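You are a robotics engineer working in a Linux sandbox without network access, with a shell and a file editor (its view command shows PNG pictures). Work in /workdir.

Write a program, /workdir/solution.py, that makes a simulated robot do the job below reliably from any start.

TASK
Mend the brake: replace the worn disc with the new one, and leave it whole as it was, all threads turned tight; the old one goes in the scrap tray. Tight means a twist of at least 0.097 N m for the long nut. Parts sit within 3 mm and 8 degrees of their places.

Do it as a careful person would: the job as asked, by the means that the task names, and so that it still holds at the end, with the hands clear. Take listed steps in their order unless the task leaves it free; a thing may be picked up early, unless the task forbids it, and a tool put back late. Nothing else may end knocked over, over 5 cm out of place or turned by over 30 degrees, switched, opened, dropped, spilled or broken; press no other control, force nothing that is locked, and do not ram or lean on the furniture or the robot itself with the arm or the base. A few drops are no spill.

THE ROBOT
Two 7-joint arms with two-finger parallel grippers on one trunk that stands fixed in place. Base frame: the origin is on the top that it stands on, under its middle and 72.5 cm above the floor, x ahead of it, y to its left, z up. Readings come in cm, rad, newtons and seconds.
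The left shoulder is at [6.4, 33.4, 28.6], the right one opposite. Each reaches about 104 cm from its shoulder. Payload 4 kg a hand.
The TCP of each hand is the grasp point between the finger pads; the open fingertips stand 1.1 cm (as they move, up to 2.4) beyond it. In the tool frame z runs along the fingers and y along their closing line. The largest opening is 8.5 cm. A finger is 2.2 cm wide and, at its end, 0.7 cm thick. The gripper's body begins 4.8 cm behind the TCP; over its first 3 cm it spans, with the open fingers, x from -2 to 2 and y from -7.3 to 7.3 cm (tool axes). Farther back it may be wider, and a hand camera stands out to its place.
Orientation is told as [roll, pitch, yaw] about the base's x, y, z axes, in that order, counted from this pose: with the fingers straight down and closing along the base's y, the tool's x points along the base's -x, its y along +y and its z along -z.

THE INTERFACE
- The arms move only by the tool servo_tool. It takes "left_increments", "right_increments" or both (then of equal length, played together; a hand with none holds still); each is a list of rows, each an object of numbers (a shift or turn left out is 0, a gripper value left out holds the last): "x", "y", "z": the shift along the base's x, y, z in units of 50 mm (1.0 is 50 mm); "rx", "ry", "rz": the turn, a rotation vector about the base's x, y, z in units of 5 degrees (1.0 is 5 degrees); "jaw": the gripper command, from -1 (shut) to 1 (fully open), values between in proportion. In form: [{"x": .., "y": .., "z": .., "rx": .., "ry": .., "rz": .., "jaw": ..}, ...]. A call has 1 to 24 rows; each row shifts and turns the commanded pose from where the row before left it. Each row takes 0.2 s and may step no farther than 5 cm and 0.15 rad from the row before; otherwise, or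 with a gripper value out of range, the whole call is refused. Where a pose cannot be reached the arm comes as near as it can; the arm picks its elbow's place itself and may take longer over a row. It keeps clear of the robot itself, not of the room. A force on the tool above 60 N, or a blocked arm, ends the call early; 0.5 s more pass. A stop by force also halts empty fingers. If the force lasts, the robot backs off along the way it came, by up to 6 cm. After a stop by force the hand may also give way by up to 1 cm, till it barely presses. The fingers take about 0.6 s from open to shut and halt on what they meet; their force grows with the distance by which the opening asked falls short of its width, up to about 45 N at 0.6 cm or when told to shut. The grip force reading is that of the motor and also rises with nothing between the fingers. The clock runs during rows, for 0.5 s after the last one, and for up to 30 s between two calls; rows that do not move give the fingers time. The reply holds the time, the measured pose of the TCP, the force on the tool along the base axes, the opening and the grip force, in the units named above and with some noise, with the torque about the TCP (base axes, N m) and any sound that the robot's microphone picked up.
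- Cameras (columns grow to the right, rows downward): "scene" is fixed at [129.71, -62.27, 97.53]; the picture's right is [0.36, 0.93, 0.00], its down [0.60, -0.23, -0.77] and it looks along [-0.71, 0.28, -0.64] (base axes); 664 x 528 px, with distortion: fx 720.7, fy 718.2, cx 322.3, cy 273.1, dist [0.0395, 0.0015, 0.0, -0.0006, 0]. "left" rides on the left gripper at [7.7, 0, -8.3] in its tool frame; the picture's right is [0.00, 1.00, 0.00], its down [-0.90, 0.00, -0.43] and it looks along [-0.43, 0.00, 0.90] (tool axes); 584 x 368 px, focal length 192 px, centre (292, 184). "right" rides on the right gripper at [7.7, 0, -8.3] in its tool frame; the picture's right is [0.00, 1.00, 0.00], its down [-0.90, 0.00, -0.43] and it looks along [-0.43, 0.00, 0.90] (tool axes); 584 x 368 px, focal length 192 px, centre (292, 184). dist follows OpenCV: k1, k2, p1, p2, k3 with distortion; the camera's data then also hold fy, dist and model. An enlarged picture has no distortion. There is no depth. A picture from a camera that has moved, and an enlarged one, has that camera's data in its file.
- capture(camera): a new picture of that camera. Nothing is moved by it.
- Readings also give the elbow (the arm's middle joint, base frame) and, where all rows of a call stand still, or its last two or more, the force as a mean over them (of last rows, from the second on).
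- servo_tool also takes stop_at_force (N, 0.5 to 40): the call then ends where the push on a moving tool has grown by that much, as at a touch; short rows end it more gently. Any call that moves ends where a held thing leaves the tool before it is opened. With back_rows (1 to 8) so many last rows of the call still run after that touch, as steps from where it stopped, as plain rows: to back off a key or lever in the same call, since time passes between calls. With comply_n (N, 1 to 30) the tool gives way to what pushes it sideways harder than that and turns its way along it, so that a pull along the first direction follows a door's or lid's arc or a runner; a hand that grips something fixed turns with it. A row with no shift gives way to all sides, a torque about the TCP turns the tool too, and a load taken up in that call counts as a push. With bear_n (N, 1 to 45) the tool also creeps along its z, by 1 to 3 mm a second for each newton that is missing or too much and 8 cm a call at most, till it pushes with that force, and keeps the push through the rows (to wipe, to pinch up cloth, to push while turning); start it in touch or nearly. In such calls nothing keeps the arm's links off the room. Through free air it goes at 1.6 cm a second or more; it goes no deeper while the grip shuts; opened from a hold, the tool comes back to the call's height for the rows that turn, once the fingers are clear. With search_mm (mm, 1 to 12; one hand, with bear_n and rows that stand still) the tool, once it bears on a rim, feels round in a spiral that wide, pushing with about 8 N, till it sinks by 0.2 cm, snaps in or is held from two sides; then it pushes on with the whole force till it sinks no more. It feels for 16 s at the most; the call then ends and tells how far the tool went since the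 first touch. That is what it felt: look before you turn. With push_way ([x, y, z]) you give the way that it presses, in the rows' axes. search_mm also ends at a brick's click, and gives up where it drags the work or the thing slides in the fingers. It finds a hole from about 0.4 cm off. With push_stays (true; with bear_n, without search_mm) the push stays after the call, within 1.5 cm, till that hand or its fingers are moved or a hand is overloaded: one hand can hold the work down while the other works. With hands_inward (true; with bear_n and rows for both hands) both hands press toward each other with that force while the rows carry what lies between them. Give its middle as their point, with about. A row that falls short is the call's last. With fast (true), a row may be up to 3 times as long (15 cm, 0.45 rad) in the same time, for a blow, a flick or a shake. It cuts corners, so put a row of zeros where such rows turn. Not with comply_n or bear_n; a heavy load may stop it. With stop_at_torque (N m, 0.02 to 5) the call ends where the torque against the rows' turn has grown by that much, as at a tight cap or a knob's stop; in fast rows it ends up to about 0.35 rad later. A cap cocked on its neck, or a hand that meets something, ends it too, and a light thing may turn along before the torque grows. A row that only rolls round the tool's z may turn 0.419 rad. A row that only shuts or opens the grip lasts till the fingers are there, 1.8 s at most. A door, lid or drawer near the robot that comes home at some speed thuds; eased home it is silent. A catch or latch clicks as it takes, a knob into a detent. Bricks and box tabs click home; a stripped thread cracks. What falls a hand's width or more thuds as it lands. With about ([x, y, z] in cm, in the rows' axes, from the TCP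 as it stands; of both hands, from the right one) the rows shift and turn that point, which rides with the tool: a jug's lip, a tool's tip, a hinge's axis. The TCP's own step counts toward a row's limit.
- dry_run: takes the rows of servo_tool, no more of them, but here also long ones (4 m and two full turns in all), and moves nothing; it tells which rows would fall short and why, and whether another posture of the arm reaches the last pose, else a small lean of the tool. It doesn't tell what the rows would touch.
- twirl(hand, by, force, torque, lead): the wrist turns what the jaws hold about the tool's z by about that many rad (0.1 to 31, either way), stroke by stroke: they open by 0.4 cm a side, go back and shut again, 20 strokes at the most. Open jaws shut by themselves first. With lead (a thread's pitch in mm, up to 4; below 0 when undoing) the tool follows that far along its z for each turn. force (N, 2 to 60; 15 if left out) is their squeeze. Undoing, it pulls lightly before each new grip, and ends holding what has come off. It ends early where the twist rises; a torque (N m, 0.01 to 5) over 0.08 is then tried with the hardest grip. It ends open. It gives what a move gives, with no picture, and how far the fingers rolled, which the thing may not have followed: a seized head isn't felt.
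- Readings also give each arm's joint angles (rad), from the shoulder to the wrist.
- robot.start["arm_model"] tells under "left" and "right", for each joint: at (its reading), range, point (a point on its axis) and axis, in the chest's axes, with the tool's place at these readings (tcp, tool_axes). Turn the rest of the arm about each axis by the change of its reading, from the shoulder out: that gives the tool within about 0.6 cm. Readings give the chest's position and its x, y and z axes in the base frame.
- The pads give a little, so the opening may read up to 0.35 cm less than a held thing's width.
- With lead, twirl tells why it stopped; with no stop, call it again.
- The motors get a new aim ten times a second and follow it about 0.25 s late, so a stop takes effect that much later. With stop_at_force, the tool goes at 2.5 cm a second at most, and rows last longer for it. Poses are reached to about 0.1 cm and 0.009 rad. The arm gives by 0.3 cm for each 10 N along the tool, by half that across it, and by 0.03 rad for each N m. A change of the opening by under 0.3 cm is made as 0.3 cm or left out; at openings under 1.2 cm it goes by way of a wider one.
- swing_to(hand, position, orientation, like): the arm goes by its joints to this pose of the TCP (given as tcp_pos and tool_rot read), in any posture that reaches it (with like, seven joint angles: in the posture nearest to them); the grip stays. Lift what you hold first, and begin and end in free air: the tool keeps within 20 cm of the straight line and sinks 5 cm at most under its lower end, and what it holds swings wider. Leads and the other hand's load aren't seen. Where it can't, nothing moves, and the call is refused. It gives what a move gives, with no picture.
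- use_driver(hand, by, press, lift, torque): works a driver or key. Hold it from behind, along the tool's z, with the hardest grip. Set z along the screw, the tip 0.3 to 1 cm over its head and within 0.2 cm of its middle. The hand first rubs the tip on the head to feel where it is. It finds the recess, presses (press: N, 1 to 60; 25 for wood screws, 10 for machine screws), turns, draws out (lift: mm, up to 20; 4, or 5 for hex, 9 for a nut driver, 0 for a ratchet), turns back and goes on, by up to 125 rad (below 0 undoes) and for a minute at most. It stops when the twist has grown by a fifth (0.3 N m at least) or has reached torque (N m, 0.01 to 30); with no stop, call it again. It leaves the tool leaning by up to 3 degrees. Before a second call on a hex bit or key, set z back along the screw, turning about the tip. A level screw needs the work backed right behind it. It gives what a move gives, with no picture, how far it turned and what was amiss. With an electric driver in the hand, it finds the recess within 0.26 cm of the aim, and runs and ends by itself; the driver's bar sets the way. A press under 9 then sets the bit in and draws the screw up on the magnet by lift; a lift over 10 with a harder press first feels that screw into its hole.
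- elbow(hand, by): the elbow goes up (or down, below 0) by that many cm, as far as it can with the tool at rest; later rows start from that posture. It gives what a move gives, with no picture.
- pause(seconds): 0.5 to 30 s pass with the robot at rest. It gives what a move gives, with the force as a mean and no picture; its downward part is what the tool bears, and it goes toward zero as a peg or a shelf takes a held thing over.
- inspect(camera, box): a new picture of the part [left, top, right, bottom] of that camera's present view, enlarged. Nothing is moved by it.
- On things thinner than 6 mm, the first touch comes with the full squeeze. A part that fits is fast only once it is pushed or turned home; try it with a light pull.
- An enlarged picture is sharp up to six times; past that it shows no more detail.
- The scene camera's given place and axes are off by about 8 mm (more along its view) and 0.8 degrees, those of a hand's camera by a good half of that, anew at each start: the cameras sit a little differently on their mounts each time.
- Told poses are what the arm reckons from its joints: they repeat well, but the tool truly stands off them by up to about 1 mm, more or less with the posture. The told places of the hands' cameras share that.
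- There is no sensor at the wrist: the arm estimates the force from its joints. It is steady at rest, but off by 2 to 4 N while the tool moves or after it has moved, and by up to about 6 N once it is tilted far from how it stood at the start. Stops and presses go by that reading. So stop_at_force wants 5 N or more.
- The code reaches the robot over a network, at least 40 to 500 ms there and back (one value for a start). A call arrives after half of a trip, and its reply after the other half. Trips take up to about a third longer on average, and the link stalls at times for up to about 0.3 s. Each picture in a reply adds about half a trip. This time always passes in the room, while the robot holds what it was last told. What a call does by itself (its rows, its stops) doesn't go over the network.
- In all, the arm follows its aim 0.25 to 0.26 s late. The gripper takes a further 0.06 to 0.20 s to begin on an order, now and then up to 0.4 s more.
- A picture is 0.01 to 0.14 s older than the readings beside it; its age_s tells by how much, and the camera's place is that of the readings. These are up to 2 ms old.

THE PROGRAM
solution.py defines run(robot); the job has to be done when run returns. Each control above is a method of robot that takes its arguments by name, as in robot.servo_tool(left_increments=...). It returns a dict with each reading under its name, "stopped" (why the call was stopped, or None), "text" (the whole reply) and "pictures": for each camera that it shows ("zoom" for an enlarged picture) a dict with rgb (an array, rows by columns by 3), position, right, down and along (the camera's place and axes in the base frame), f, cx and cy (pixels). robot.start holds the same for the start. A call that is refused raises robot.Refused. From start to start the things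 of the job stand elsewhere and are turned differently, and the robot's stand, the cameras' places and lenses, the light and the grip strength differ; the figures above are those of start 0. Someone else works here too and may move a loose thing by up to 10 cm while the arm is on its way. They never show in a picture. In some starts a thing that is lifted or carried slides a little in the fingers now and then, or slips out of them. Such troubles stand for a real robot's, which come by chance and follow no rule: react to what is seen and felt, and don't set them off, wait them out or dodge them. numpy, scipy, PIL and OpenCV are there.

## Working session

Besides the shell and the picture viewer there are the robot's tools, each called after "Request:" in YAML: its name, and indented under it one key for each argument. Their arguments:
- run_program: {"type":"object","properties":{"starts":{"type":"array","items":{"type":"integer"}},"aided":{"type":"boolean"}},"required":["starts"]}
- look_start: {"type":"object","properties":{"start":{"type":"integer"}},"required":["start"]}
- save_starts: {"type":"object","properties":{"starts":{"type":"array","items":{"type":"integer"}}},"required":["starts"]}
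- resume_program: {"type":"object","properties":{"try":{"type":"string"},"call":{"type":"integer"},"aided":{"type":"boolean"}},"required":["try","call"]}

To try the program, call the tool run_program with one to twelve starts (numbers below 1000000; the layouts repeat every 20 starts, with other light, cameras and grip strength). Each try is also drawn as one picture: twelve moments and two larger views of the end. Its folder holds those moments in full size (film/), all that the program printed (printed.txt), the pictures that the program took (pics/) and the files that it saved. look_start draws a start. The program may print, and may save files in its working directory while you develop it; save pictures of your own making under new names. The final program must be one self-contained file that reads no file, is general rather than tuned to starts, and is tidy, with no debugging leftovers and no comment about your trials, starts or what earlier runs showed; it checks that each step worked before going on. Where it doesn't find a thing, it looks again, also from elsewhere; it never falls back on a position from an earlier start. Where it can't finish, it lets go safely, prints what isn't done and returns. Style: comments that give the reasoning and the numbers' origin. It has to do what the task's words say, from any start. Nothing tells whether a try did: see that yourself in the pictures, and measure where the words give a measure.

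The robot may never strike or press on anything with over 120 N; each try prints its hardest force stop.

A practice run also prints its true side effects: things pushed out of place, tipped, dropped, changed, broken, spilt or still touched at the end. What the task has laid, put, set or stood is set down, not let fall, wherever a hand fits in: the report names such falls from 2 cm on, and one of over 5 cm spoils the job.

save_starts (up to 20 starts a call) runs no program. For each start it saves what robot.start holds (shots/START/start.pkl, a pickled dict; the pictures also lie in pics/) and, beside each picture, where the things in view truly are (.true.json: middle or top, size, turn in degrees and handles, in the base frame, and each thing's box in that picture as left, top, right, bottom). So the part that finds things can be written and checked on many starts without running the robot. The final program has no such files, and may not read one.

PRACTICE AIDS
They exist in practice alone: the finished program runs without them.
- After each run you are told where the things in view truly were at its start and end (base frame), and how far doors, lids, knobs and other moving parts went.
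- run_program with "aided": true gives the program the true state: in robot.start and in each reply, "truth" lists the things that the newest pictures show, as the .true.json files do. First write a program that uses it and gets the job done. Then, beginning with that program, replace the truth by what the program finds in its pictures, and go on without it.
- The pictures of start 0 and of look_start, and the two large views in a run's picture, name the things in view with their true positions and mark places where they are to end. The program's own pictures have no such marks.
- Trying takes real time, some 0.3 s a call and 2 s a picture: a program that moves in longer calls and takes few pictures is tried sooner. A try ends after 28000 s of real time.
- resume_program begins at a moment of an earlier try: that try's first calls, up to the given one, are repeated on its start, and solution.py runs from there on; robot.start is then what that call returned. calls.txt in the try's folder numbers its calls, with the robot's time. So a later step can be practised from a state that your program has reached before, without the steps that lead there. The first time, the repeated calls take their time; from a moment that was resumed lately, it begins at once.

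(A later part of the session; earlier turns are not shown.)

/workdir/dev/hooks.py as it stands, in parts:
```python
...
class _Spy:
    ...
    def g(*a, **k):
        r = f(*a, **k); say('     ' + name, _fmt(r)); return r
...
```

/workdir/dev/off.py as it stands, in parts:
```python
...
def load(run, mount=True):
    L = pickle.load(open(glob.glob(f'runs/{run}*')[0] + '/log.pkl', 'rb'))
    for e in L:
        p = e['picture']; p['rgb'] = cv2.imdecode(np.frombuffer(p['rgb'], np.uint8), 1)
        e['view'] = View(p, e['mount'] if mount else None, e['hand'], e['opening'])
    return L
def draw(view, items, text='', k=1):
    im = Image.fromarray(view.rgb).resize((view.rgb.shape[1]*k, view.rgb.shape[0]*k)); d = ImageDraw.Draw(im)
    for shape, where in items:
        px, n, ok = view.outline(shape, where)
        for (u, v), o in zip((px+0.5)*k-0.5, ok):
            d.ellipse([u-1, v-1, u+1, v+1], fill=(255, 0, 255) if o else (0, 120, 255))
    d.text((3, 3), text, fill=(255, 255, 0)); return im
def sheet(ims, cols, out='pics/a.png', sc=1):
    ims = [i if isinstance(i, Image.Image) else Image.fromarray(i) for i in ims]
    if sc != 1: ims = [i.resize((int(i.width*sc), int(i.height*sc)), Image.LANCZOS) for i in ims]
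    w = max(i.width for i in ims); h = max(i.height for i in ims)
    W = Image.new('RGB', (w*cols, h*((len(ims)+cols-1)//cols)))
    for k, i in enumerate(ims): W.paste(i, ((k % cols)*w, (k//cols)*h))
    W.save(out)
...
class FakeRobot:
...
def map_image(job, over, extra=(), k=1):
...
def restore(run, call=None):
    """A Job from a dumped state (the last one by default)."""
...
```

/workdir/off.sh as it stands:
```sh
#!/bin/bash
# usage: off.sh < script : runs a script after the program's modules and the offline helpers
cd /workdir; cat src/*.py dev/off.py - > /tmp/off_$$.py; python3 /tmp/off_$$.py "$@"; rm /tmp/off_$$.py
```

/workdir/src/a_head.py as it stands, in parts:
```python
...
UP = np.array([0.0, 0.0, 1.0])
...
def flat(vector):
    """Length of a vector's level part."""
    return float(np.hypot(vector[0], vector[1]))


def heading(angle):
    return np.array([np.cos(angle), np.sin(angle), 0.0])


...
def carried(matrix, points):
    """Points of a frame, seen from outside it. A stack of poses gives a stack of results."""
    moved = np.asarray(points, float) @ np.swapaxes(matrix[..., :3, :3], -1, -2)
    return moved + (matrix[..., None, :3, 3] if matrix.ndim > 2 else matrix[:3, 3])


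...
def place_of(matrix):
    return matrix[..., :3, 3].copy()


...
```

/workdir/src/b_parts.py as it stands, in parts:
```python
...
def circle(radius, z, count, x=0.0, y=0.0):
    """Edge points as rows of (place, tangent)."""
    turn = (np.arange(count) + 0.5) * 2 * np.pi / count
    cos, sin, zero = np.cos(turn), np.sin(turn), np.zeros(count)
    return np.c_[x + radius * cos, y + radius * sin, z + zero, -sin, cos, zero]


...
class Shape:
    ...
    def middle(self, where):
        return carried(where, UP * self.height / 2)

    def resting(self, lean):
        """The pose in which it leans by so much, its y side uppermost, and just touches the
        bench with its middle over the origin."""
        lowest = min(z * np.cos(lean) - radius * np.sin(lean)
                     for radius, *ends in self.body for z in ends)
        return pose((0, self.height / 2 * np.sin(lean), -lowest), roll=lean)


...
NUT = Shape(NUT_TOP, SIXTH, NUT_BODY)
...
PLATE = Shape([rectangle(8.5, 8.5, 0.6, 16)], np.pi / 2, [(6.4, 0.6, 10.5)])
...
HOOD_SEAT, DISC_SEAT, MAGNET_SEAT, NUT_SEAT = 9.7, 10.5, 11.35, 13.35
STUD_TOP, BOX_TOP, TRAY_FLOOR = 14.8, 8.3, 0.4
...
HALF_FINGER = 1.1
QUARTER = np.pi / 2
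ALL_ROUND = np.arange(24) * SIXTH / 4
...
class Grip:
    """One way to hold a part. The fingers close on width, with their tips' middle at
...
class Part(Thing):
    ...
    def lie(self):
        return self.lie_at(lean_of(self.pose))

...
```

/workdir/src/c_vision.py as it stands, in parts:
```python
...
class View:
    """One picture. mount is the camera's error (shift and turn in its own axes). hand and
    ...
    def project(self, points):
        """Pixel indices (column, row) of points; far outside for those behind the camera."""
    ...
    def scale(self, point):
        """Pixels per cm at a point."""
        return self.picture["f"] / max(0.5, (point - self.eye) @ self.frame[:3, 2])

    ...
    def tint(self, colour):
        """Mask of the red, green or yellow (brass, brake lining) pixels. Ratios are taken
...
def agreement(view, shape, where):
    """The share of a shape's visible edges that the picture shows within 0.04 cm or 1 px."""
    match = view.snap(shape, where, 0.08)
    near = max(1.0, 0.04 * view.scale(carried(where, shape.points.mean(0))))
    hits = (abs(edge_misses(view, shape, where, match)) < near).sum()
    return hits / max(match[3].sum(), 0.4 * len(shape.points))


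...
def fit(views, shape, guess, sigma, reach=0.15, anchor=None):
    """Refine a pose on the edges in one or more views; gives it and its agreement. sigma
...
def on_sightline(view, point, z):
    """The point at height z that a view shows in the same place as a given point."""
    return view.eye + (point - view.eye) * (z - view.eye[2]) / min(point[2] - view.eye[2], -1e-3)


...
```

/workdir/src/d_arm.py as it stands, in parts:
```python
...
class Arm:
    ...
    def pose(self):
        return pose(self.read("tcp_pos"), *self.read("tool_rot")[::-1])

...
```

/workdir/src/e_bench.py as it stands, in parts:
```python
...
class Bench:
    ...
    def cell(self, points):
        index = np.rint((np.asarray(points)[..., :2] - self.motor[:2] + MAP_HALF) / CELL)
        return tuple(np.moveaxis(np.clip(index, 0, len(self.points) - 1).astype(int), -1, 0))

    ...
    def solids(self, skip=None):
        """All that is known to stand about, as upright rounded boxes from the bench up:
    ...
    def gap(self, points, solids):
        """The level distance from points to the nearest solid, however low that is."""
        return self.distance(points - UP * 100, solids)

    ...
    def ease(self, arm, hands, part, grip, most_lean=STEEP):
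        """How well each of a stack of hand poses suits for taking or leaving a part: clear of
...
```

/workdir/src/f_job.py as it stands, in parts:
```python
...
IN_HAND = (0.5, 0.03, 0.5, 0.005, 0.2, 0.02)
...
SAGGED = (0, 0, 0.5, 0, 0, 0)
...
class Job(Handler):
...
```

```bash
cd /workdir && sed -n 109,240p runs/024_start80/log.txt | grep -v "^  #" | cut -c1-200 | head -70; python3 - <<'E'
import pickle
L=pickle.load(open('/workdir/runs/024_start80/log.pkl','rb'))
print(L[30]['truth'])
E
```

```text
CHAOS long nut 2 [34.81,-24.51,16.09]@[-150.8,0.0,-0.0]
 TROUBLE in set_down the long nut 2 slipped out of the fingers
 TROUBLE in park the long nut 2 slipped out of the fingers
 TROUBLE in take_off the long nut 2 slipped out of the fingers
STATE recover 62
 withdraw() -> None 
   look 17 look [('nut', (-22.8, -104.6, -71.8), -81.0, 90)]
   look 18 look 
     locate_resting ([37.43,-19.82,0.0]@[-4.3,0.0,0.0],0.00)
     locate_resting ([38.67,-20.4,8.3]@[4.3,0.0,0.0],0.00)
     locate_resting ([39.1,-19.34,11.13]@[-40.7,-0.0,90.0],0.74)
     locate_resting ([39.37,-20.61,13.8]@[0.1,0.0,0.0],0.94)
 identify(long nut 2) -> False [ 36.6 -19.8   1. ] None mounted False
   look 19 look 
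     locate_resting ([37.45,-19.86,0.0]@[-4.3,0.0,0.0],0.00)
     locate_resting ([38.7,-20.39,8.3]@[4.3,0.0,0.0],0.00)
     locate_resting ([37.82,-20.88,11.13]@[139.3,0.0,90.0],0.70)
     locate_resting ([39.39,-20.64,13.8]@[-0.3,0.0,0.0],0.95)
 identify(long nut 2) -> False [ 38.2 -20.4   1. ] None mounted False
   look 20 look 
     locate_resting ([36.64,-5.61,0.63]@[141.5,0.0,90.0],0.72)
     locate_resting ([39.3,-11.18,13.8]@[13.2,0.0,0.0],0.39)
 identify(long nut 2) -> False [37.4 -5.   1. ] None mounted False
   look 21 look 
   look 22 look 
     locate_resting ([42.31,-25.23,0.0]@[-0.4,0.0,0.0],0.39)
     locate_resting ([40.36,-23.1,8.3]@[-9.4,0.0,0.0],0.42)
     locate_resting ([39.86,-22.5,10.5]@[-0.8,0.0,0.0],0.48)
     locate_resting ([39.13,-20.5,13.8]@[0.5,0.0,0.0],0.89)
 identify(long nut 2) -> False [ 42.7 -23.5   1. ] None mounted False
   look 23 look 
     locate_resting ([36.57,-5.54,0.63]@[139.9,0.0,90.0],0.88)
     locate_resting ([35.93,-9.9,13.8]@[16.2,0.0,0.0],0.59)
 identify(long nut 2) -> False [37.1 -5.1  1. ] None mounted False
   look 24 look 
   look 25 look 
     locate_resting ([39.18,-14.3,0.0]@[25.7,0.0,0.0],0.00)
     locate_resting ([39.35,-18.1,8.3]@[-8.6,0.0,0.0],0.00)
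     locate_resting ([40.69,-17.93,11.13]@[-89.8,0.0,90.0],0.50)
     locate_resting ([39.27,-20.84,13.8]@[-3.2,0.0,0.0],0.89)
 identify(long nut 2) -> False [ 39.4 -15.    1. ] None mounted False
   look 26 look 
     locate_resting ([37.82,-4.19,0.63]@[-40.9,0.0,90.0],0.70)
     locate_resting ([35.27,-10.46,8.93]@[100.3,0.0,90.0],0.41)
     locate_resting ([35.57,-11.93,11.13]@[100.4,0.0,90.0],0.46)
     locate_resting ([37.99,-13.82,14.43]@[-79.9,0.0,90.0],0.46)
 identify(long nut 2) -> False [37.3 -5.   1. ] None mounted False
   look 27 look 
   look 28 look 
     locate_resting ([46.71,-32.27,0.63]@[129.0,0.0,90.0],0.59)
     locate_resting ([40.93,-23.02,10.5]@[1.0,0.0,0.0],0.50)
     locate_resting ([38.84,-20.16,13.8]@[-1.3,0.0,0.0],0.71)
 identify(long nut 2) -> False [ 46.9 -30.5   1. ] None mounted False
   look 29 look 
     locate_resting ([37.66,-4.04,0.63]@[-40.3,0.0,90.0],0.69)
     locate_askew ([36.11,-4.79,2.13]@[52.1,-1.5,157.2],0.58)
 identify(long nut 2) -> False [36.7 -4.6  1. ] None mounted False
   look 30 look 
   look 31 look 
     locate_resting ([34.49,-15.07,0.0]@[4.3,0.0,0.0],0.00)
     locate_resting ([37.75,-18.72,8.3]@[-4.3,0.0,0.0],0.00)
     locate_resting ([38.52,-19.62,10.5]@[4.8,0.0,0.0],0.57)
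     locate_resting ([39.44,-20.72,13.8]@[-2.1,0.0,0.0],0.78)
 identify(long nut 2) -> False [ 35.4 -16.3   1. ] None mounted False
   look 32 look 
     locate_resting ([34.48,-15.08,0.0]@[-4.3,0.0,0.0],0.00)
     locate_resting ([37.76,-18.71,8.3]@[0.0,0.0,0.0],0.00)
     locate_resting ([38.52,-19.61,10.5]@[6.3,0.0,0.0],0.55)
     locate_resting ([39.45,-20.7,13.8]@[-1.5,0.0,0.0],0.83)
 identify(long nut 2) -> False [ 34.4 -15.    1. ] None mounted False
[{'name': 'new disc', 'centre': [20.6, -31.5, 1.1], 'size': [7.6, 7.6, 2.1], 'yaw': -94.0, 'tilt': 0, 'foot_top_z': [0.0, 2.1]}, {'name': 'brake magnet', 'centre': [35.0, -17.0, 13.3], 'size': [10.3, 9.6, 3.9], 'yaw': 0.0, 'tilt': 0, 'foot_top_z': [11.4, 15.3]}, {'name': 'long nut', 'centre': [37.2, -4.7, 0.7], 'size': [1.5, 1.3, 2.0], 'yaw': 141.0, 'tilt': 90, 'foot_top_z': [0.0, 1.3]}, {'name': 'long nut', 'centre': [39.3, -20.5, 14.4], 'size': [1.5, 1.3, 2.0], 'yaw': 0.0, 'tilt': 0, 'foot_top_z': [13.4, 15.4]}, {'name': 'brake hood', 'centre': [70.8, -3.1, 4.3], 'size': [12.5, 12.5, 8.6], 'yaw': 0.0, 'tilt': 0, 'foot_top_z': [0.0, 8.6]}, {'name': 'worn disc', 'centre': [35.0, -18.0, 11.6], 'size': [7.6, 7.6, 2.1], 'yaw': 0.0, 'tilt': 0, 'foot_top_z': [10.5, 12.6]}, {'name': 'scrap tray', 'top': [65.0, -18.7, 0.4], 'size': [14.8, 12.8], 'yaw': -8.0}, {'name': 'scrap tray', 'centre': [65.0, -18.7, 1.8], 'size': [16.0, 14.0, 3.5], 'yaw': -8.0, 'tilt': 0, 'foot_top_z': [0.0, 3.5]}, {'name': 'leaflet', 'centre': [38.6, 8.5, 13.3], 'size': [42.0, 19.3, 26.5], 'yaw': 10.0, 'tilt': 0, 'foot_top_z': [0.0, 26.5]}]
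```

```bash
cd /workdir && cat > dev/nutmap.py <<'E'
rng=np.random.default_rng(0)
ims=[]
for s in (81,92,85,94,91,95,97,82):
    d=f'runs/024_start{s}'
    L=load(f'024_start{s}')
    files=sorted(int(f.split('_')[-1][:-4]) for f in glob.glob(d+'/state_*.pkl'))
    steps=[pickle.load(open(f'{d}/state_{f}.pkl','rb'))['step'] for f in files]
    job=restore(f'024_start{s}', files[steps.index(9)]); b=job.bench; arm=job.arm
    if 'RAD' in globals(): b.stand=[(p,x,y,RAD if r==8 else r,t) for p,x,y,r,t in b.stand]
    over=[e['view'] for e in L if e['point'] is None][:2]
    nut=job.nuts[0]; bad=[]; n=0; t=time.process_time()
    while n<150:
        p=b.motor+heading(rng.uniform(0,7))*rng.uniform(7,24)
        sol=[x for x in b.solids(skip=nut) if x[4]>0.7]+[(q,x,y,4.7 if r>5 else r,t_) for q,x,y,r,t_ in b.stand]
        if b.gap(p,sol)<0.9 or b.to_edge[b.cell(p)]<0.5 or b.to_unknown[b.cell(p)]<0.5: continue
        z=max([0]+[x[4] for x in b.solids(skip=nut) if x[4]<0.7 and b.gap(p,[x])<0])
        nut.pose=pose(p+UP*z,rng.uniform(0,7))@NUT.resting(QUARTER); n+=1
        if not any(np.isfinite(b.ease(arm,w@g.holds,nut,g)).any() for g in nut.lie.grips for w in nut.like_poses): bad.append((p,0.7))
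    print(s,len(bad),'of',n,f'{time.process_time()-t:.0f}s',flush=True)
    nut.pose=None
    ims.append(map_image(job,over,bad)[60:340,60:340])
sheet(ims,4,sc=1.3)
E
./off.sh < dev/nutmap.py
```

```text
81 6 of 150 1s
92 5 of 150 1s
85 6 of 150 1s
94 21 of 150 1s
91 34 of 150 1s
95 35 of 150 1s
97 25 of 150 1s
82 1 of 150 1s
```

View /workdir/pics/a.png

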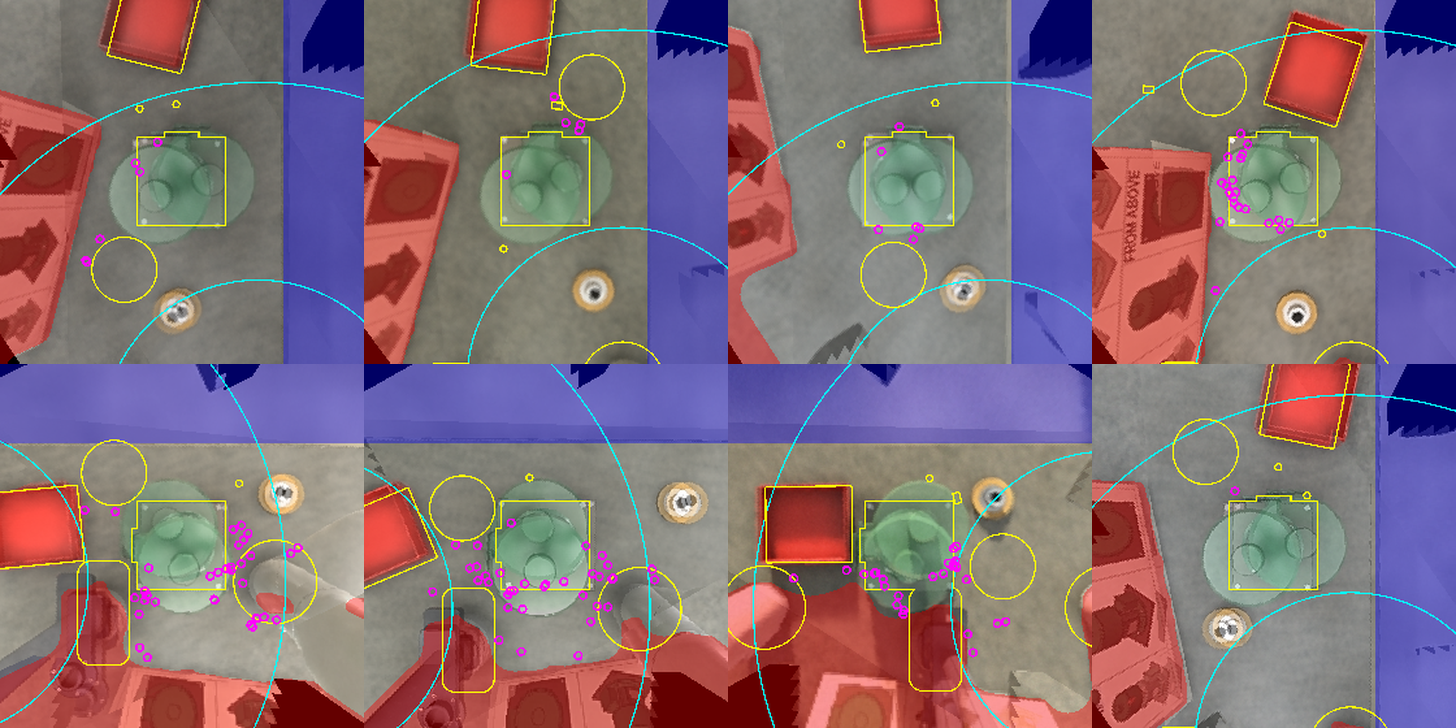

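```bash
cd /workdir && cat > /tmp/t.py <<'E'
rng=np.random.default_rng(0)
touch=Grip(0.0, lambda pitch:(0,0,HALF_FINGER*abs(np.sin(pitch))*0.5), ALL_ROUND, range(0,61,10)); touch.wide=0.0
for RAD in (8,6):
  for s in (81,92,85,94,91,95,97,82):
    d=f'runs/024_start{s}'
    files=sorted(int(f.split('_')[-1][:-4]) for f in glob.glob(d+'/state_*.pkl'))
    steps=[pickle.load(open(f'{d}/state_{f}.pkl','rb'))['step'] for f in files]
    job=restore(f'024_start{s}', files[steps.index(9)]); b=job.bench; arm=job.arm
    b.stand=[(p,x,y,RAD if r==8 else r,t) for p,x,y,r,t in b.stand]
    nut=job.nuts[0]; bad=bad2=n=0; rng=np.random.default_rng(s)
    while n<300:
        p=b.motor+heading(rng.uniform(0,7))*rng.uniform(7,24)
        sol=[x for x in b.solids(skip=nut) if x[4]>0.7]+[(q,x,y,4.7 if r>5 else r,t_) for q,x,y,r,t_ in b.stand]
        if b.gap(p,sol)<0.9 or b.to_edge[b.cell(p)]<0.5 or b.to_unknown[b.cell(p)]<0.5: continue
        z=max([0]+[x[4] for x in b.solids(skip=nut) if x[4]<0.7 and b.gap(p,[x])<0])
        nut.pose=pose(p+UP*z,rng.uniform(0,7))@NUT.resting(QUARTER); n+=1
        if not any(np.isfinite(b.ease(arm,w@g.holds,nut,g)).any() for g in nut.lie.grips for w in nut.like_poses):
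            bad+=1
            bad2+=not np.isfinite(b.ease(arm,pose(p+UP*(z+1.26))@touch.holds,nut,touch)).any()
    print(RAD,s,bad,bad2,'of',n,flush=True)
E
./off.sh < /tmp/t.py
```

```text
8 81 15 0 of 300
8 92 11 0 of 300
8 85 8 0 of 300
8 94 30 9 of 300
8 91 66 25 of 300
8 95 66 30 of 300
8 97 75 56 of 300
8 82 4 0 of 300
6 81 15 0 of 300
6 92 11 0 of 300
6 85 8 0 of 300
6 94 30 9 of 300
6 91 50 13 of 300
6 95 45 14 of 300
6 97 68 55 of 300
6 82 4 0 of 300
```

```bash
cd /workdir && cat > dev/ident_set.py <<'E'
import re
out=[]
for d in sorted(glob.glob('runs/02[134]_start*')):
    if not glob.glob(d+'/log.pkl'): continue
    L=pickle.load(open(d+'/log.pkl','rb')); first=None; last=None; known={}
    for l in open(d+'/log.txt'):
        m=re.match(r'   look (\d+)',l)
        if m: last=int(m.group(1))
        if 'locate_resting' in l and first is None: first=last
        m=re.match(r' identify\((.*?)\) -> (\w+) \[(.*?)\]',l)
        if m and first is not None:
            e=L[first]
            if e['truth'] is not None:
                out.append(dict(run=d[5:],look=first,name=m.group(1),said=m.group(2)=='True',e=e))
            first=None
        if 'TROUBLE in identify' in l: first=None
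pickle.dump(out,open('dev/ident.pkl','wb'))
import collections
print(collections.Counter((o['name'][:8],o['said']) for o in out))
E
./off.sh < dev/ident_set.py; ls -la dev/ident.pkl; df -h /workdir | tail -1
```

```text
Counter({('long nut', False): 318, ('long nut', True): 122, ('hood', False): 70, ('worn dis', False): 39, ('hood', True): 29, ('magnet', False): 19, ('new disc', True): 17, ('magnet', True): 10, ('worn dis', True): 7, ('new disc', False): 4})
-rw-r--r-- 1 agent agent 173331867 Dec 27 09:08 dev/ident.pkl
/dev/vda        252G  4.7G   77G   6% /
```

```bash
cd /workdir && cat > /tmp/t.py <<'E'
D=pickle.load(open('dev/ident.pkl','rb'))
def shares(view, part, where, colour):
    shape=part.shape
    pts=np.vstack([circle(r,z,24)[:,:3] for r,*zs in shape.body for z in zs])
    px=view.project(carried(where,pts))
    inside=np.zeros(view.rgb.shape[:2],np.uint8); cv2.fillConvexPoly(inside,cv2.convexHull(np.rint(px).astype(np.int32)),1)
    out=ndimage.distance_transform_edt(inside==0)/view.scale(shape.middle(where))
    m=view.tint(colour)
    return m[inside>0].mean() if inside.any() else 0, m[(out>0.1)&(out<0.5)].mean() if inside.any() else 0
job=Job(FakeRobot(0)); named={p.name:p for p in job.parts}
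TN={'hood':'brake hood','magnet':'brake magnet'}
R=[]
k=int(sys.argv[1])
for i,o in enumerate(D):
    if i%2!=k: continue
    e=o['e']; p=dict(e['picture']); p['rgb']=cv2.imdecode(np.frombuffer(p['rgb'],np.uint8),1)
    view=View(p,e['mount'],e['hand'],e['opening']); part=named[o['name']]; shape=part.shape
    tn='long nut' if shape is NUT else TN.get(part.name,part.name)
    T=[t for t in e['truth'] if t['name']==tn and 'centre' in t]
    motor=restore(o['run']).bench.motor if o['run'][:3]=='024' else None
    if motor is None:
        h=[t for t in json.load(open(f"shots/{int(o['run'].split('start')[1])%20}/pics/000_scene.true.json"))['things'] if t['name']=='brake hood']
        motor=np.array([*h[0]['centre'][:2],0]) if h else np.array([0,0,0.])
    view.screens=[(PLATE,pose(motor))]
    point=e['point']; span=1.5+0.4*shape.radius
    floors=[0.0]+[z for z in (BOX_TOP,DISC_SEAT,MAGNET_SEAT+2.45) if flat(on_sightline(view,point,z+shape.height/2)-motor)<9]
    for f in (locate_resting,locate_askew):
        for z in floors:
            where,score=f(view,part,point,span,z)
            if score<0.5: continue
            mid=shape.middle(where)
            ray=(mid-view.eye)/np.linalg.norm(mid-view.eye)
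            off=min([np.linalg.norm(np.cross(np.array(t['centre'])-view.eye,ray)) for t in T]+[99])
            d3=min([np.linalg.norm(np.array(t['centre'])-mid) for t in T]+[99])
            R.append((i,o['run'],o['look'],part.name,f.__name__[7:],z,score,off,d3,*shares(view,part,where,'yellow'),*shares(view,part,where,'green'),where))
pickle.dump(R,open(f'/tmp/R{k}.pkl','wb'))
E
(./off.sh 0 < /tmp/t.py & ./off.sh 1 < /tmp/t.py; wait) 2>&1 | tail
```

```text
Still running in the background as job /tmp/bash_jobs.1000/d6a0d568177e (pid 6504).
```

```bash
cd /workdir && n=$(grep -n "TROUBLE in shift the right hand is held up" runs/024_start82/log.txt | cut -d: -f1); sed -n $((n-22)),$((n+95))p runs/024_start82/log.txt | grep -v "locate_\|TROUBLE in [a-oq-z]" | sed 's/ q\[[^]]*\]//; s/(right hand): the force on the tool changed by as much.*//; s/_chaos_travel<//' | cut -c1-220
```

```text
 hunt(hood) -> None [69.86,-5.05,0.0]@[0.0,0.0,0.0]
  #255 1445s travel<hunt n10  p[63.53,-25.45,28.03] r[-0.004,-0.005,-3.014] F[0.1,-1.3,-0.9] o8.48  
   look 74 look 
   look 75 look 
  #258 1454s travel<take_bearings n12  p[63.52,-25.4,28.0] r[-0.004,-0.005,-1.714] F[1.6,-0.4,1.5] o8.48  
   look 76 look 
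     locate ([73.27,-24.25,0.0]@[-24.6,0.0,0.0],0.82)
 take_bearings(worn disc) -> None [73.15,-24.16,0.44]@[-24.5,0.2,-0.1]
 identify(worn disc) -> True [ 73.2 -24.1   1. ] [73.15,-24.16,0.44]@[-24.5,0.2,-0.1] mounted False
 hunt(worn disc) -> None [73.15,-24.16,0.44]@[-24.5,0.2,-0.1]
 recover() -> None 
 take_off(long nut 3) -> None 
 best_hold(long nut 3) -> None 
 pick(long nut 3) -> False 
 best_hold(long nut 3) -> ([63.22,-20.6,0.63]@[0.8,0.0,90.0],.,[0.0,2.05,2.5]@[90.0,55.0,-0.0]) 
  #260 1461s travel<pick n24  p[63.25,-25.82,7.96] r[0.003,-0.606,1.632] F[0.9,-0.3,2.7] o2.6  
  #261 1463s travel<pick n2  p[63.3,-25.88,6.86] r[0.002,-0.615,1.586] F[-0.7,-0.6,1.5] o2.6  
   look 77 look 
     locate ([63.22,-20.48,0.63]@[1.0,0.0,90.0],0.92)
  #263 1465s go<pick<<genexpr> n1  p[63.64,-24.82,6.07] r[-0.017,-0.615,1.593] F[-1.3,-2.0,14.8] o2.64  
 TROUBLE in pick the right hand is held up
 TROUBLE in put_on the right hand is held up
STATE recover 263
  #264 1469s travel<withdraw n19  p[44.75,-17.96,37.11] r[0.014,0.0,-2.78] F[2.5,-1.3,1.6] o2.6  
  #265 1470s go<travel<_chaos_travel n1  p[44.79,-17.96,37.09] r[0.014,-0.002,-2.784] F[2.5,-1.4,1.4] o2.6  
  #266 1472s go<travel<_chaos_travel n1  p[45.07,-18.24,38.09] r[-0.003,0.0,-2.777] F[0.8,-1.0,1.2] o2.6  
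 withdraw() -> None 
 recover() -> None 
 take_off(long nut 3) -> None 
 best_hold(long nut 3) -> None 
 pick(long nut 3) -> False 
 best_hold(long nut 3) -> ([63.25,-22.48,0.63]@[-179.0,0.0,90.0],.,[-0.0,2.0,3.29]@[-90.0,-50.0,0.0]) 
  #267 1476s travel<pick n19  p[63.11,-16.03,6.37] r[-0.004,0.698,1.588] F[2.2,-2.8,3.4] o2.6  
   look 78 look [('disc', (73.2, -23.6, 1.5), -25.0, 0), ('tray', (73.2, -23.6, 1.8), -12.0, 0)]
     locate ([63.26,-22.63,0.63]@[-179.7,0.0,90.0],0.85)
  #269 1478s go<pick<<genexpr> n1  p[63.2,-17.45,4.92] r[-0.003,0.698,1.576] F[3.1,-0.1,0.6] o2.6  
  #270 1481s lower<pick<<genexpr> n9 {'stop_at_force': 6.0} p[63.25,-19.34,2.73] r[-0.005,0.698,1.574] F[-0.4,-2.0,3.5] o2.6  
  #271 1482s jaw<pick<<genexpr> n1  p[63.27,-19.38,2.74] r[-0.004,0.7,1.576] F[0.7,-1.3,4.9] o0.0  
  #272 1483s jaw<let_go<pick n1  p[63.23,-19.36,2.64] r[-0.004,0.7,1.576] F[3.0,-1.4,0.1] o2.6  
  #273 1485s go<let_go<pick n6  p[63.19,-16.15,6.52] r[-0.004,0.698,1.576] F[2.7,-0.8,1.0] o2.6  
 best_hold(long nut 3) -> ([63.26,-22.63,0.63]@[-179.7,0.0,90.0],.,[-0.0,1.92,2.69]@[-90.0,-45.0,-0.0]) 
  #274 1487s travel<pick n2  p[63.18,-16.45,6.08] r[0.007,0.782,1.583] F[2.5,0.0,1.2] o2.6  
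   look 79 look [('nut', (63.3, -22.5, 0.7), -10.0, 90), ('disc', (74.1, -23.8, 1.5), -26.0, 0), ('tray', (74.1, -23.9, 1.8), -13.0, 0)]
     locate ([63.27,-23.5,0.63]@[179.8,0.0,90.0],0.49)
 TROUBLE in pick the long nut 3 is not where it was
 TROUBLE in put_on the long nut 3 is not where it was
STATE recover 275
  #276 1492s travel<withdraw n19  p[45.1,-18.14,38.09] r[0.002,0.0,-2.775] F[1.8,-1.8,0.1] o2.6  
 withdraw() -> None 
  #277 1495s travel<hunt n12  p[62.86,-21.68,28.06] r[0.002,-0.002,-2.941] F[0.4,-0.7,2.5] o8.52  
   look 80 look 
   look 81 look 
 identify(long nut 3) -> True [ 63.3 -22.4   1. ] [63.44,-21.47,0.63]@[-10.4,0.0,90.0] mounted False
 hunt(long nut 3) -> None [63.44,-21.47,0.63]@[-10.4,0.0,90.0]
  #280 1502s travel<hunt n8  p[59.09,-9.78,28.0] r[0.003,-0.002,-2.728] F[0.6,-0.9,2.3] o8.52  
   look 82 look 
   look 83 look 
 identify(hood) -> True [70.1 -5.   4.3] [69.88,-5.04,0.0]@[0.0,0.0,0.0] mounted False
 hunt(hood) -> None [69.88,-5.04,0.0]@[0.0,0.0,0.0]
  #283 1508s travel<hunt n9  p[63.47,-25.47,28.04] r[0.004,-0.002,-3.011] F[0.8,-0.9,0.4] o8.52  
   look 84 look 
   look 85 look 
  #286 1518s travel<take_bearings n12  p[63.54,-25.37,28.02] r[0.004,-0.002,-1.704] F[2.0,-1.1,-0.6] o8.52  
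   look 86 look 
     locate ([74.32,-23.93,0.0]@[32.8,0.0,0.0],0.80)
 take_bearings(worn disc) -> None [74.19,-23.87,0.42]@[32.6,0.1,0.1]
 identify(worn disc) -> True [ 73.9 -24.2   1. ] [74.19,-23.87,0.42]@[32.6,0.1,0.1] mounted False
 hunt(worn disc) -> None [74.19,-23.87,0.42]@[32.6,0.1,0.1]
 recover() -> None 
 take_off(long nut 3) -> None 
 best_hold(long nut 3) -> None 
 pick(long nut 3) -> False 
 best_hold(long nut 3) -> ([63.44,-21.47,0.63]@[-10.4,0.0,90.0],.,[0.0,2.05,2.5]@[90.0,55.0,-0.0]) 
  #288 1524s travel<pick n24  p[62.56,-26.85,9.71] r[0.004,-0.555,1.688] F[-1.0,-0.3,2.2] o2.6  
  #289 1526s travel<pick n4  p[62.38,-26.92,6.85] r[0.0,-0.609,1.396] F[-0.5,-0.1,3.2] o2.6  
  #290 1527s go<travel<_chaos_travel n1  p[62.41,-26.91,6.89] r[0.0,-0.609,1.396] F[-0.6,-0.2,3.2] o2.6  
  #291 1528s go<travel<_chaos_travel n1  p[62.47,-26.73,6.73] r[-0.002,-0.616,1.387] F[-1.4,-1.7,2.6] o2.6  
   look 87 look 
     locate ([63.55,-21.34,0.63]@[-11.0,0.0,90.0],0.90)
  #293 1529s go<pick<<genexpr> n1  p[62.79,-25.47,5.1] r[0.007,-0.616,1.374] F[1.8,-1.1,1.5] o2.6  
  #294 1532s lower<pick<<genexpr> n9 {'stop_at_force': 6.0} p[63.09,-23.84,2.83] r[0.007,-0.618,1.373] F[0.0,-1.6,1.8] o2.6 stopped in row 9 
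  #295 1534s lower<pick<<genexpr> n1 {'stop_at_force': 6.0} p[63.11,-23.85,2.78] r[-0.009,-0.607,1.382] F[0.9,-0.8,4.7] o2.6  
  #296 1535s jaw<pick<<genexpr> n1  p[63.0,-23.82,2.74] r[-0.009,-0.607,1.382] F[-2.1,-1.7,6.1] o1.52  
 pick(long nut 3) -> True 
  #297 1537s rise<lift<shift n5  p[63.0,-23.8,4.07] r[-0.009,-0.607,1.382] F[-0.1,0.4,1.2] o1.52  
   look 88 check_grasp [('nut', (63.3, -22.3, 2.0), -15.0, 89), ('disc', (74.2, -23.8, 1.5), -26.0, 0), ('tray', (74.2, -23.9, 1.8), -13.0, 0)]
 check_grasp long nut 3 0.92/0.92 fit [0.8,-0.09,-2.97]@[-91.5,0.0,55.0] was [0.88,-0.0,-3.18]@[-90.1,0.4,55.2] 
 best_goal() -> [59.08,-28.17,0.0]@[119.6,0.0,0.0] 
  #299 1544s travel<bring n24  p[57.63,-28.96,8.85] r[0.002,0.869,-2.754] F[1.4,0.1,2.8] o1.52  
  #300 1545s travel<bring n3  p[57.27,-29.34,6.75] r[0.002,0.967,-2.618] F[-1.2,-0.5,2.6] o1.52  
   look 89 check_grasp [('nut', (58.9, -28.3, 5.3), 60.0, 2)]
 check_grasp long nut 3 0.86/0.86 fit [0.98,-0.09,-3.25]@[-91.7,0.3,55.3] was [0.88,-0.0,-3.18]@[-90.1,0.4,55.2] 
  #302 1547s go<set_down<park n1  p[57.26,-29.33,6.17] r[0.004,0.968,-2.616] F[-0.8,-1.8,2.7] o1.52  
  #303 1550s lower<set_down<park n14 {'stop_at_force': 6.0} p[57.33,-29.37,2.53] r[0.004,0.967,-2.617] F[-0.3,-0.2,5.7] o1.52 stopped in row 13 
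  #304 1552s lower<set_down<park n5 {'stop_at_force': 6.0} p[57.2,-29.32,2.53] r[0.0,0.972,-2.614] F[-0.6,-2.4,4.6] o1.52 stopped in row 4 
  #305 1553s lower<set_down<park n5 {'stop_at_force': 6.0} p[57.28,-29.36,2.54] r[-0.011,0.965,-2.625] F[-0.4,-1.6,4.4] o1.52 stopped in row 4 
  #306 1554s jaw<let_go<set_down n1  p[57.29,-29.35,2.52] r[-0.011,0.965,-2.625] F[-0.1,-1.3,3.3] o2.6  
  #307 1557s go<let_go<set_down n6  p[53.69,-31.41,5.36] r[-0.009,0.965,-2.623] F[-1.8,-1.8,2.1] o2.6  
 set_down() -> True 
   look 90 look [('nut', (59.0, -28.2, 1.0), 60.0, 0)]
     locate ([59.04,-28.21,0.0]@[120.3,0.0,0.0],0.91)
 park() -> True 
 shift(long nut 3) -> None 
 best_hold(long nut 3) -> ([59.04,-28.21,0.0]@[120.3,0.0,0.0],.,[0.0,0.0,3.25]@[60.0,0.0,0.0]) 
  #309 1562s travel<pick n12  p[59.02,-28.11,8.26] r[0.001,-0.003,-3.133] F[1.0,-0.6,0.8] o2.28  
   look 91 look 
     locate ([59.02,-28.27,0.0]@[118.1,0.0,0.0],0.84)
  #311 1564s go<pick<take n1  p[58.99,-28.19,6.22] r[-0.002,-0.009,3.11] F[2.0,-0.2,2.4] o2.28  
  #312 1567s lower<pick<take n8 {'stop_at_force': 6.0} p[59.01,-28.24,3.28] r[-0.002,-0.009,3.11] F[0.8,0.3,1.5] o2.28  
  #313 1568s jaw<pick<take n1  p[59.01,-28.24,3.26] r[-0.002,-0.009,3.11] F[0.9,0.3,1.6] o1.28  
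 pick(long nut 3) -> True 
  #314 1570s rise<lift<take n5  p[59.02,-28.27,4.74] r[-0.002,-0.009,3.11] F[0.8,-1.8,0.7] o1.28  
```

```bash
cd /workdir && f(){ n=$(grep -n "$2" runs/024_start$1/log.txt | head -1 | cut -d: -f1); sed -n $((n-$3)),$((n+$4))p runs/024_start$1/log.txt | grep -v "locate_" | sed 's/ q\[[^]]*\]//; s/(right hand): the force on the tool changed by as much.*//; s/_chaos_travel<//' | cut -c1-240; echo; }; f 82 "slid too far" 9 4; f 92 "slid too far" 9 4; f 97 "does not turn tight" 22 24
```

```text
 pick(long nut 3) -> True 
  #314 1570s rise<lift<take n5  p[59.02,-28.27,4.74] r[-0.002,-0.009,3.11] F[0.8,-1.8,0.7] o1.28  
   look 92 check_grasp [('nut', (59.0, -28.2, 2.7), 58.0, 0)]
 check_grasp long nut 3 0.68/0.90 fit [-0.05,-0.09,-3.09]@[-59.9,1.3,-0.5] was [-0.04,-0.0,-3.26]@[-60.1,0.4,-0.4] 
 best_goal() -> [49.38,-20.62,13.35]@[119.6,0.0,0.0] 
  #316 1575s travel<bring n14  p[49.35,-20.53,21.02] r[-0.005,-0.016,3.133] F[2.0,-1.0,0.9] o1.28  
   look 93 check_grasp [('nut', (49.3, -20.5, 19.0), 60.0, 1)]
 check_grasp long nut 3 0.77/0.77 fit [0.41,-0.05,-3.91]@[-60.3,2.2,-3.7] was [-0.04,-0.0,-3.26]@[-60.1,0.4,-0.4] CHANGED [0.41,-0.05,-3.91]@[-60.3,2.2,-3.7]
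 best_goal() -> None 
 TROUBLE in put_on the long nut 3 has slid too far in the fingers
STATE recover 317
  #318 1578s rise<lift<free_hand n5  p[49.33,-20.55,22.44] r[-0.005,-0.016,3.133] F[-0.4,-2.2,2.0] o1.28  
   look 94 check_grasp [('nut', (49.3, -20.5, 20.4), 60.0, 1)]
 check_grasp long nut 3 0.80/0.80 fit [0.44,-0.06,-3.92]@[-60.3,2.2,-3.6] was [0.41,-0.05,-3.91]@[-60.3,2.2,-3.7] 

 pick(long nut 2) -> True 
  #240 1217s rise<lift<take n5  p[32.0,-10.12,4.72] r[-0.006,0.003,-1.059] F[-0.1,0.3,-0.9] o1.32  
   look 72 check_grasp [('nut', (31.9, -10.2, 2.5), -60.0, 0)]
 check_grasp long nut 2 0.94/0.94 fit [-0.06,-0.03,-3.09]@[-179.4,2.4,-0.7] was [0.0,-0.0,-3.25]@[179.8,0.2,-0.3] 
 best_goal() -> [40.78,-20.49,13.35]@[-2.6,0.0,0.0] 
  #242 1223s travel<bring n21  p[40.81,-20.45,21.02] r[-0.002,0.005,3.103] F[2.8,-2.8,-1.8] o1.32  
   look 73 check_grasp [('nut', (40.7, -20.5, 18.9), 179.0, 0)]
 check_grasp long nut 2 0.77/0.77 fit [0.5,0.05,-3.94]@[-179.2,-3.8,0.0] was [0.0,-0.0,-3.25]@[179.8,0.2,-0.3] CHANGED [0.5,0.05,-3.94]@[-179.2,-3.8,0.0]
 best_goal() -> None 
 TROUBLE in put_on the long nut 2 has slid too far in the fingers
STATE recover 243
  #244 1225s rise<lift<free_hand n5  p[40.81,-20.46,22.54] r[-0.002,0.005,3.105] F[0.9,-1.2,-1.1] o1.32  
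   look 74 check_grasp [('nut', (40.7, -20.5, 20.4), 179.0, 0)]
 check_grasp long nut 2 0.90/0.90 fit [0.04,0.06,-3.19]@[-179.3,-0.9,0.4] was [0.5,0.05,-3.94]@[-179.2,-3.8,0.0] CHANGED [0.04,0.06,-3.19]@[-179.3,-0.9,0.4]

   look 82 look 
     locate ([26.71,-7.94,-0.0]@[-89.5,0.0,0.0],0.92)
  #280 1409s go<pick<take n1  p[26.6,-8.08,6.22] r[0.003,-0.002,2.63] F[-0.4,-0.5,0.9] o2.28  
  #281 1410s go<pick<take n1  p[26.78,-7.85,6.27] r[0.003,-0.002,2.63] F[0.0,0.0,1.0] o2.28  
  #282 1410s go<pick<take n1  p[26.67,-7.91,6.27] r[-0.005,0.004,2.622] F[0.0,-0.1,0.6] o2.28  
  #283 1412s lower<pick<take n8 {'stop_at_force': 6.0} p[26.67,-7.95,3.29] r[-0.004,0.002,2.622] F[-1.2,-0.3,0.1] o2.28  
  #284 1414s jaw<pick<take n1  p[26.67,-7.95,3.3] r[-0.004,0.002,2.622] F[-1.1,-0.3,0.3] o1.28  
 pick(long nut 3) -> True 
  #285 1415s rise<lift<take n5  p[26.69,-7.93,4.78] r[-0.004,0.002,2.622] F[-1.0,-0.6,-0.6] o1.28  
   look 83 check_grasp [('nut', (26.7, -7.9, 2.5), 90.0, 0)]
 check_grasp long nut 3 0.86/0.86 fit [0.05,0.02,-3.37]@[119.8,-0.8,0.9] was [-0.03,0.0,-3.3]@[120.2,-0.1,-0.2] 
 best_goal() -> [20.49,0.71,13.35]@[29.8,0.0,0.0] 
  #287 1420s travel<bring n21  p[20.5,0.65,21.1] r[-0.009,0.003,-1.581] F[-0.4,0.1,0.9] o1.28  
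   look 84 check_grasp [('nut', (20.5, 0.7, 18.8), -151.0, 0)]
 check_grasp long nut 3 0.89/0.89 fit [-0.08,-0.03,-3.3]@[120.0,-1.1,0.3] was [-0.03,0.0,-3.3]@[120.2,-0.1,-0.2] 
 best_goal() -> [20.49,0.71,13.35]@[29.8,0.0,0.0] 
  #289 1421s go<seat<put_on n1  p[20.51,0.66,18.9] r[-0.009,0.003,-1.581] F[-0.4,-0.6,1.1] o1.28  
  #290 1423s lower<seat<put_on n9 {'stop_at_force': 6.0} p[20.5,0.63,17.39] r[-0.009,0.002,-1.581] F[0.2,-1.9,2.2] o1.28 stopped in row 9 
  #291 1424s lower<seat<put_on n2 {'stop_at_force': 6.0} p[20.5,0.63,17.38] r[-0.007,0.003,-1.581] F[0.3,-1.8,2.0] o1.28 stopped in row 2 
  #292 1460s twirl<tighten<put_on n0 {'by': 31,'lead': 1.25,'torque': 0.2} p[20.5,0.64,17.25] r[-0.003,0.005,-1.815] F[-1.3,0.2,-0.1] o1.48 the arm has no room for the strokes ['fingers rolled: 6.091', 'strokes: 6']
  #293 1461s jaw<let_go<tighten n1  p[20.5,0.64,17.24] r[-0.003,0.005,-1.815] F[-1.0,0.0,-0.2] o2.4  
  #294 1463s go<let_go<tighten n6  p[20.55,0.58,22.27] r[-0.003,0.007,-1.815] F[-1.3,0.6,-0.6] o2.4  
 TROUBLE in put_on the long nut 3 does not turn tight
STATE recover 294
  #295 1464s travel<withdraw n10  p[20.54,0.74,25.13] r[-0.004,0.005,-1.815] F[-0.6,-0.6,-0.3] o2.4  ['right hand out of reach, approached as far as the arm can: row 3 (row 3: joint 5, 7 at its end (1 is at the shoulder); short by 2.2 cm an
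  #296 1465s travel<withdraw n9  p[20.61,0.96,27.75] r[-0.004,0.003,-1.807] F[-0.5,-1.2,0.8] o2.4  ['right hand out of reach, approached as far as the arm can: row 3 (row 3: joint 5, 7 at its end (1 is at the shoulder); short by 2.1 cm and 
  #297 1467s rise<withdraw<recover n6  p[20.55,0.91,38.07] r[-0.004,0.005,-1.807] F[-0.8,-0.9,-0.7] o2.4  
  #298 1478s swing<withdraw<recover n0  p[17.99,5.01,38.03] r[-0.004,0.002,-1.878] F[-1.3,-1.0,0.9] o2.4  
 withdraw() -> None 
 recover() -> None 
 best_hold(long nut 3) -> ([20.5,0.68,13.95]@[16.2,-0.1,0.1],.,[0.0,0.0,3.25]@[-120.0,0.0,0.0]) 
  #299 1480s travel<pick n10  p[20.47,0.63,22.13] r[0.009,0.0,-1.812] F[-1.0,-0.9,1.3] o2.4  
   look 85 look [('nut', (20.5, 0.7, 15.0), -140.0, 0)]
     locate ([20.45,0.7,13.95]@[40.2,-0.2,0.0],0.93)
 best_hold(long nut 3) -> ([20.45,0.7,13.95]@[40.2,-0.2,0.0],.,[0.0,0.0,3.25]@[-120.0,0.0,0.0]) 
  #301 1482s travel<pick n6  p[20.42,0.64,22.19] r[0.01,0.002,-1.394] F[-0.7,-0.2,1.1] o2.4  
   look 86 look 
     locate ([20.42,0.72,13.95]@[40.0,-0.2,0.0],0.91)
  #303 1484s go<pick<take_off n1  p[20.41,0.7,20.15] r[0.009,0.0,-1.394] F[-0.4,-0.4,1.1] o2.4  
  #304 1486s lower<pick<take_off n9 {'stop_at_force': 6.0} p[20.41,0.68,17.17] r[0.01,0.002,-1.394] F[0.0,-0.6,0.1] o2.4  
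  #305 1487s jaw<pick<take_off n1  p[20.46,0.69,17.18] r[0.01,0.002,-1.396] F[1.7,-0.5,0.4] o1.28  
 pick(long nut 3) -> True 
  #306 1513s twirl<unscrew<take_off n0 {'by': -31,'lead': -1.25} p[20.52,0.59,17.82] r[-0.007,-0.003,2.105] F[-0.6,0.5,0.4] o1.32 it has come off its thread and is still held ['fingers rolled: -6.632', 'strokes: 3']
  #307 1514s rise<lift<take_off n5  p[20.57,0.6,19.31] r[-0.007,-0.003,2.105] F[-1.7,-0.5,0.2] o1.32  
   look 87 check_grasp [('nut', (20.6, 0.6, 17.1), -120.0, 0)]
 check_grasp long nut 3 0.88/0.88 fit [0.03,0.06,-3.2]@[118.8,0.7,0.5] was [-0.03,0.0,-3.23]@[120.0,0.4,0.2] 
 best_goal() -> [26.96,-7.98,0.0]@[-60.0,0.0,0.0] 
```

```bash
cd /workdir; ls -la /tmp/R*.pkl; ps aux | grep off_ | head
```

```text
agent     6803  0.0  0.0   4320  2592 ?        S    09:30   0:00 grep off_ls: cannot access '/tmp/R*.pkl': No such file or directory
```

```bash
cd /workdir && cat > dev/grasp_set.py <<'E'
out=[]
for d in sorted(glob.glob('runs/016_start*')+glob.glob('runs/02[0134]_start*')):
    if not glob.glob(d+'/log.pkl'): continue
    L=pickle.load(open(d+'/log.pkl','rb'))
    for k,e in enumerate(L):
        if e['where']=='check_grasp' and e['truth'] and e.get('holding'):
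            tn={'hood':'brake hood','magnet':'brake magnet'}.get(e['holding'],'long nut' if 'nut' in e['holding'] else e['holding'])
            T=[t for t in e['truth'] if t['name']==tn and 'centre' in t]
            if not T: continue
            t=min(T,key=lambda t:np.linalg.norm(np.array(t['centre'])-place_of(e['hand'])))
            e=dict(e); e['truth']=t; e['run']=d[5:]; e['look']=k; out.append(e)
pickle.dump(out,open('dev/grasp.pkl','wb'))
import collections
print(collections.Counter(e['holding'][:8] for e in out))
E
./off.sh < dev/grasp_set.py; sleep 200; ls -la /tmp/R*.pkl
```

```text
Counter({'long nut': 497, 'hood': 152, 'magnet': 148, 'worn dis': 100, 'new disc': 98})ls: cannot access '/tmp/R*.pkl': No such file or directory
```

```bash
cd /workdir && cat > /tmp/u.py <<'E'
ims=[]
for s,k in ((82,93),(92,73)):
    e=load(f'024_start{s}')[k]; v=e['view']; exp=e['hand']@e['grasp']; pads=e['hand']@pose(UP*-1.7)
    w,sc=fit([v],NUT,exp,IN_HAND,anchor=pads); w2,sc2=fit([v],NUT,exp,SAGGED)
    ims+=[v.rgb,draw(v,[(NUT,exp)],f'exp {agreement(v,NUT,exp):.2f}'),draw(v,[(NUT,w)],f'free {sc:.2f}'),draw(v,[(NUT,w2)],f'sag {sc2:.2f} {(w2-exp)[2,3]:.2f}')]
sheet([Image.fromarray(np.asarray(i)[20:350,120:470]) for i in ims],4)
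E
./off.sh < /tmp/u.py
```

```text
(no output)
```

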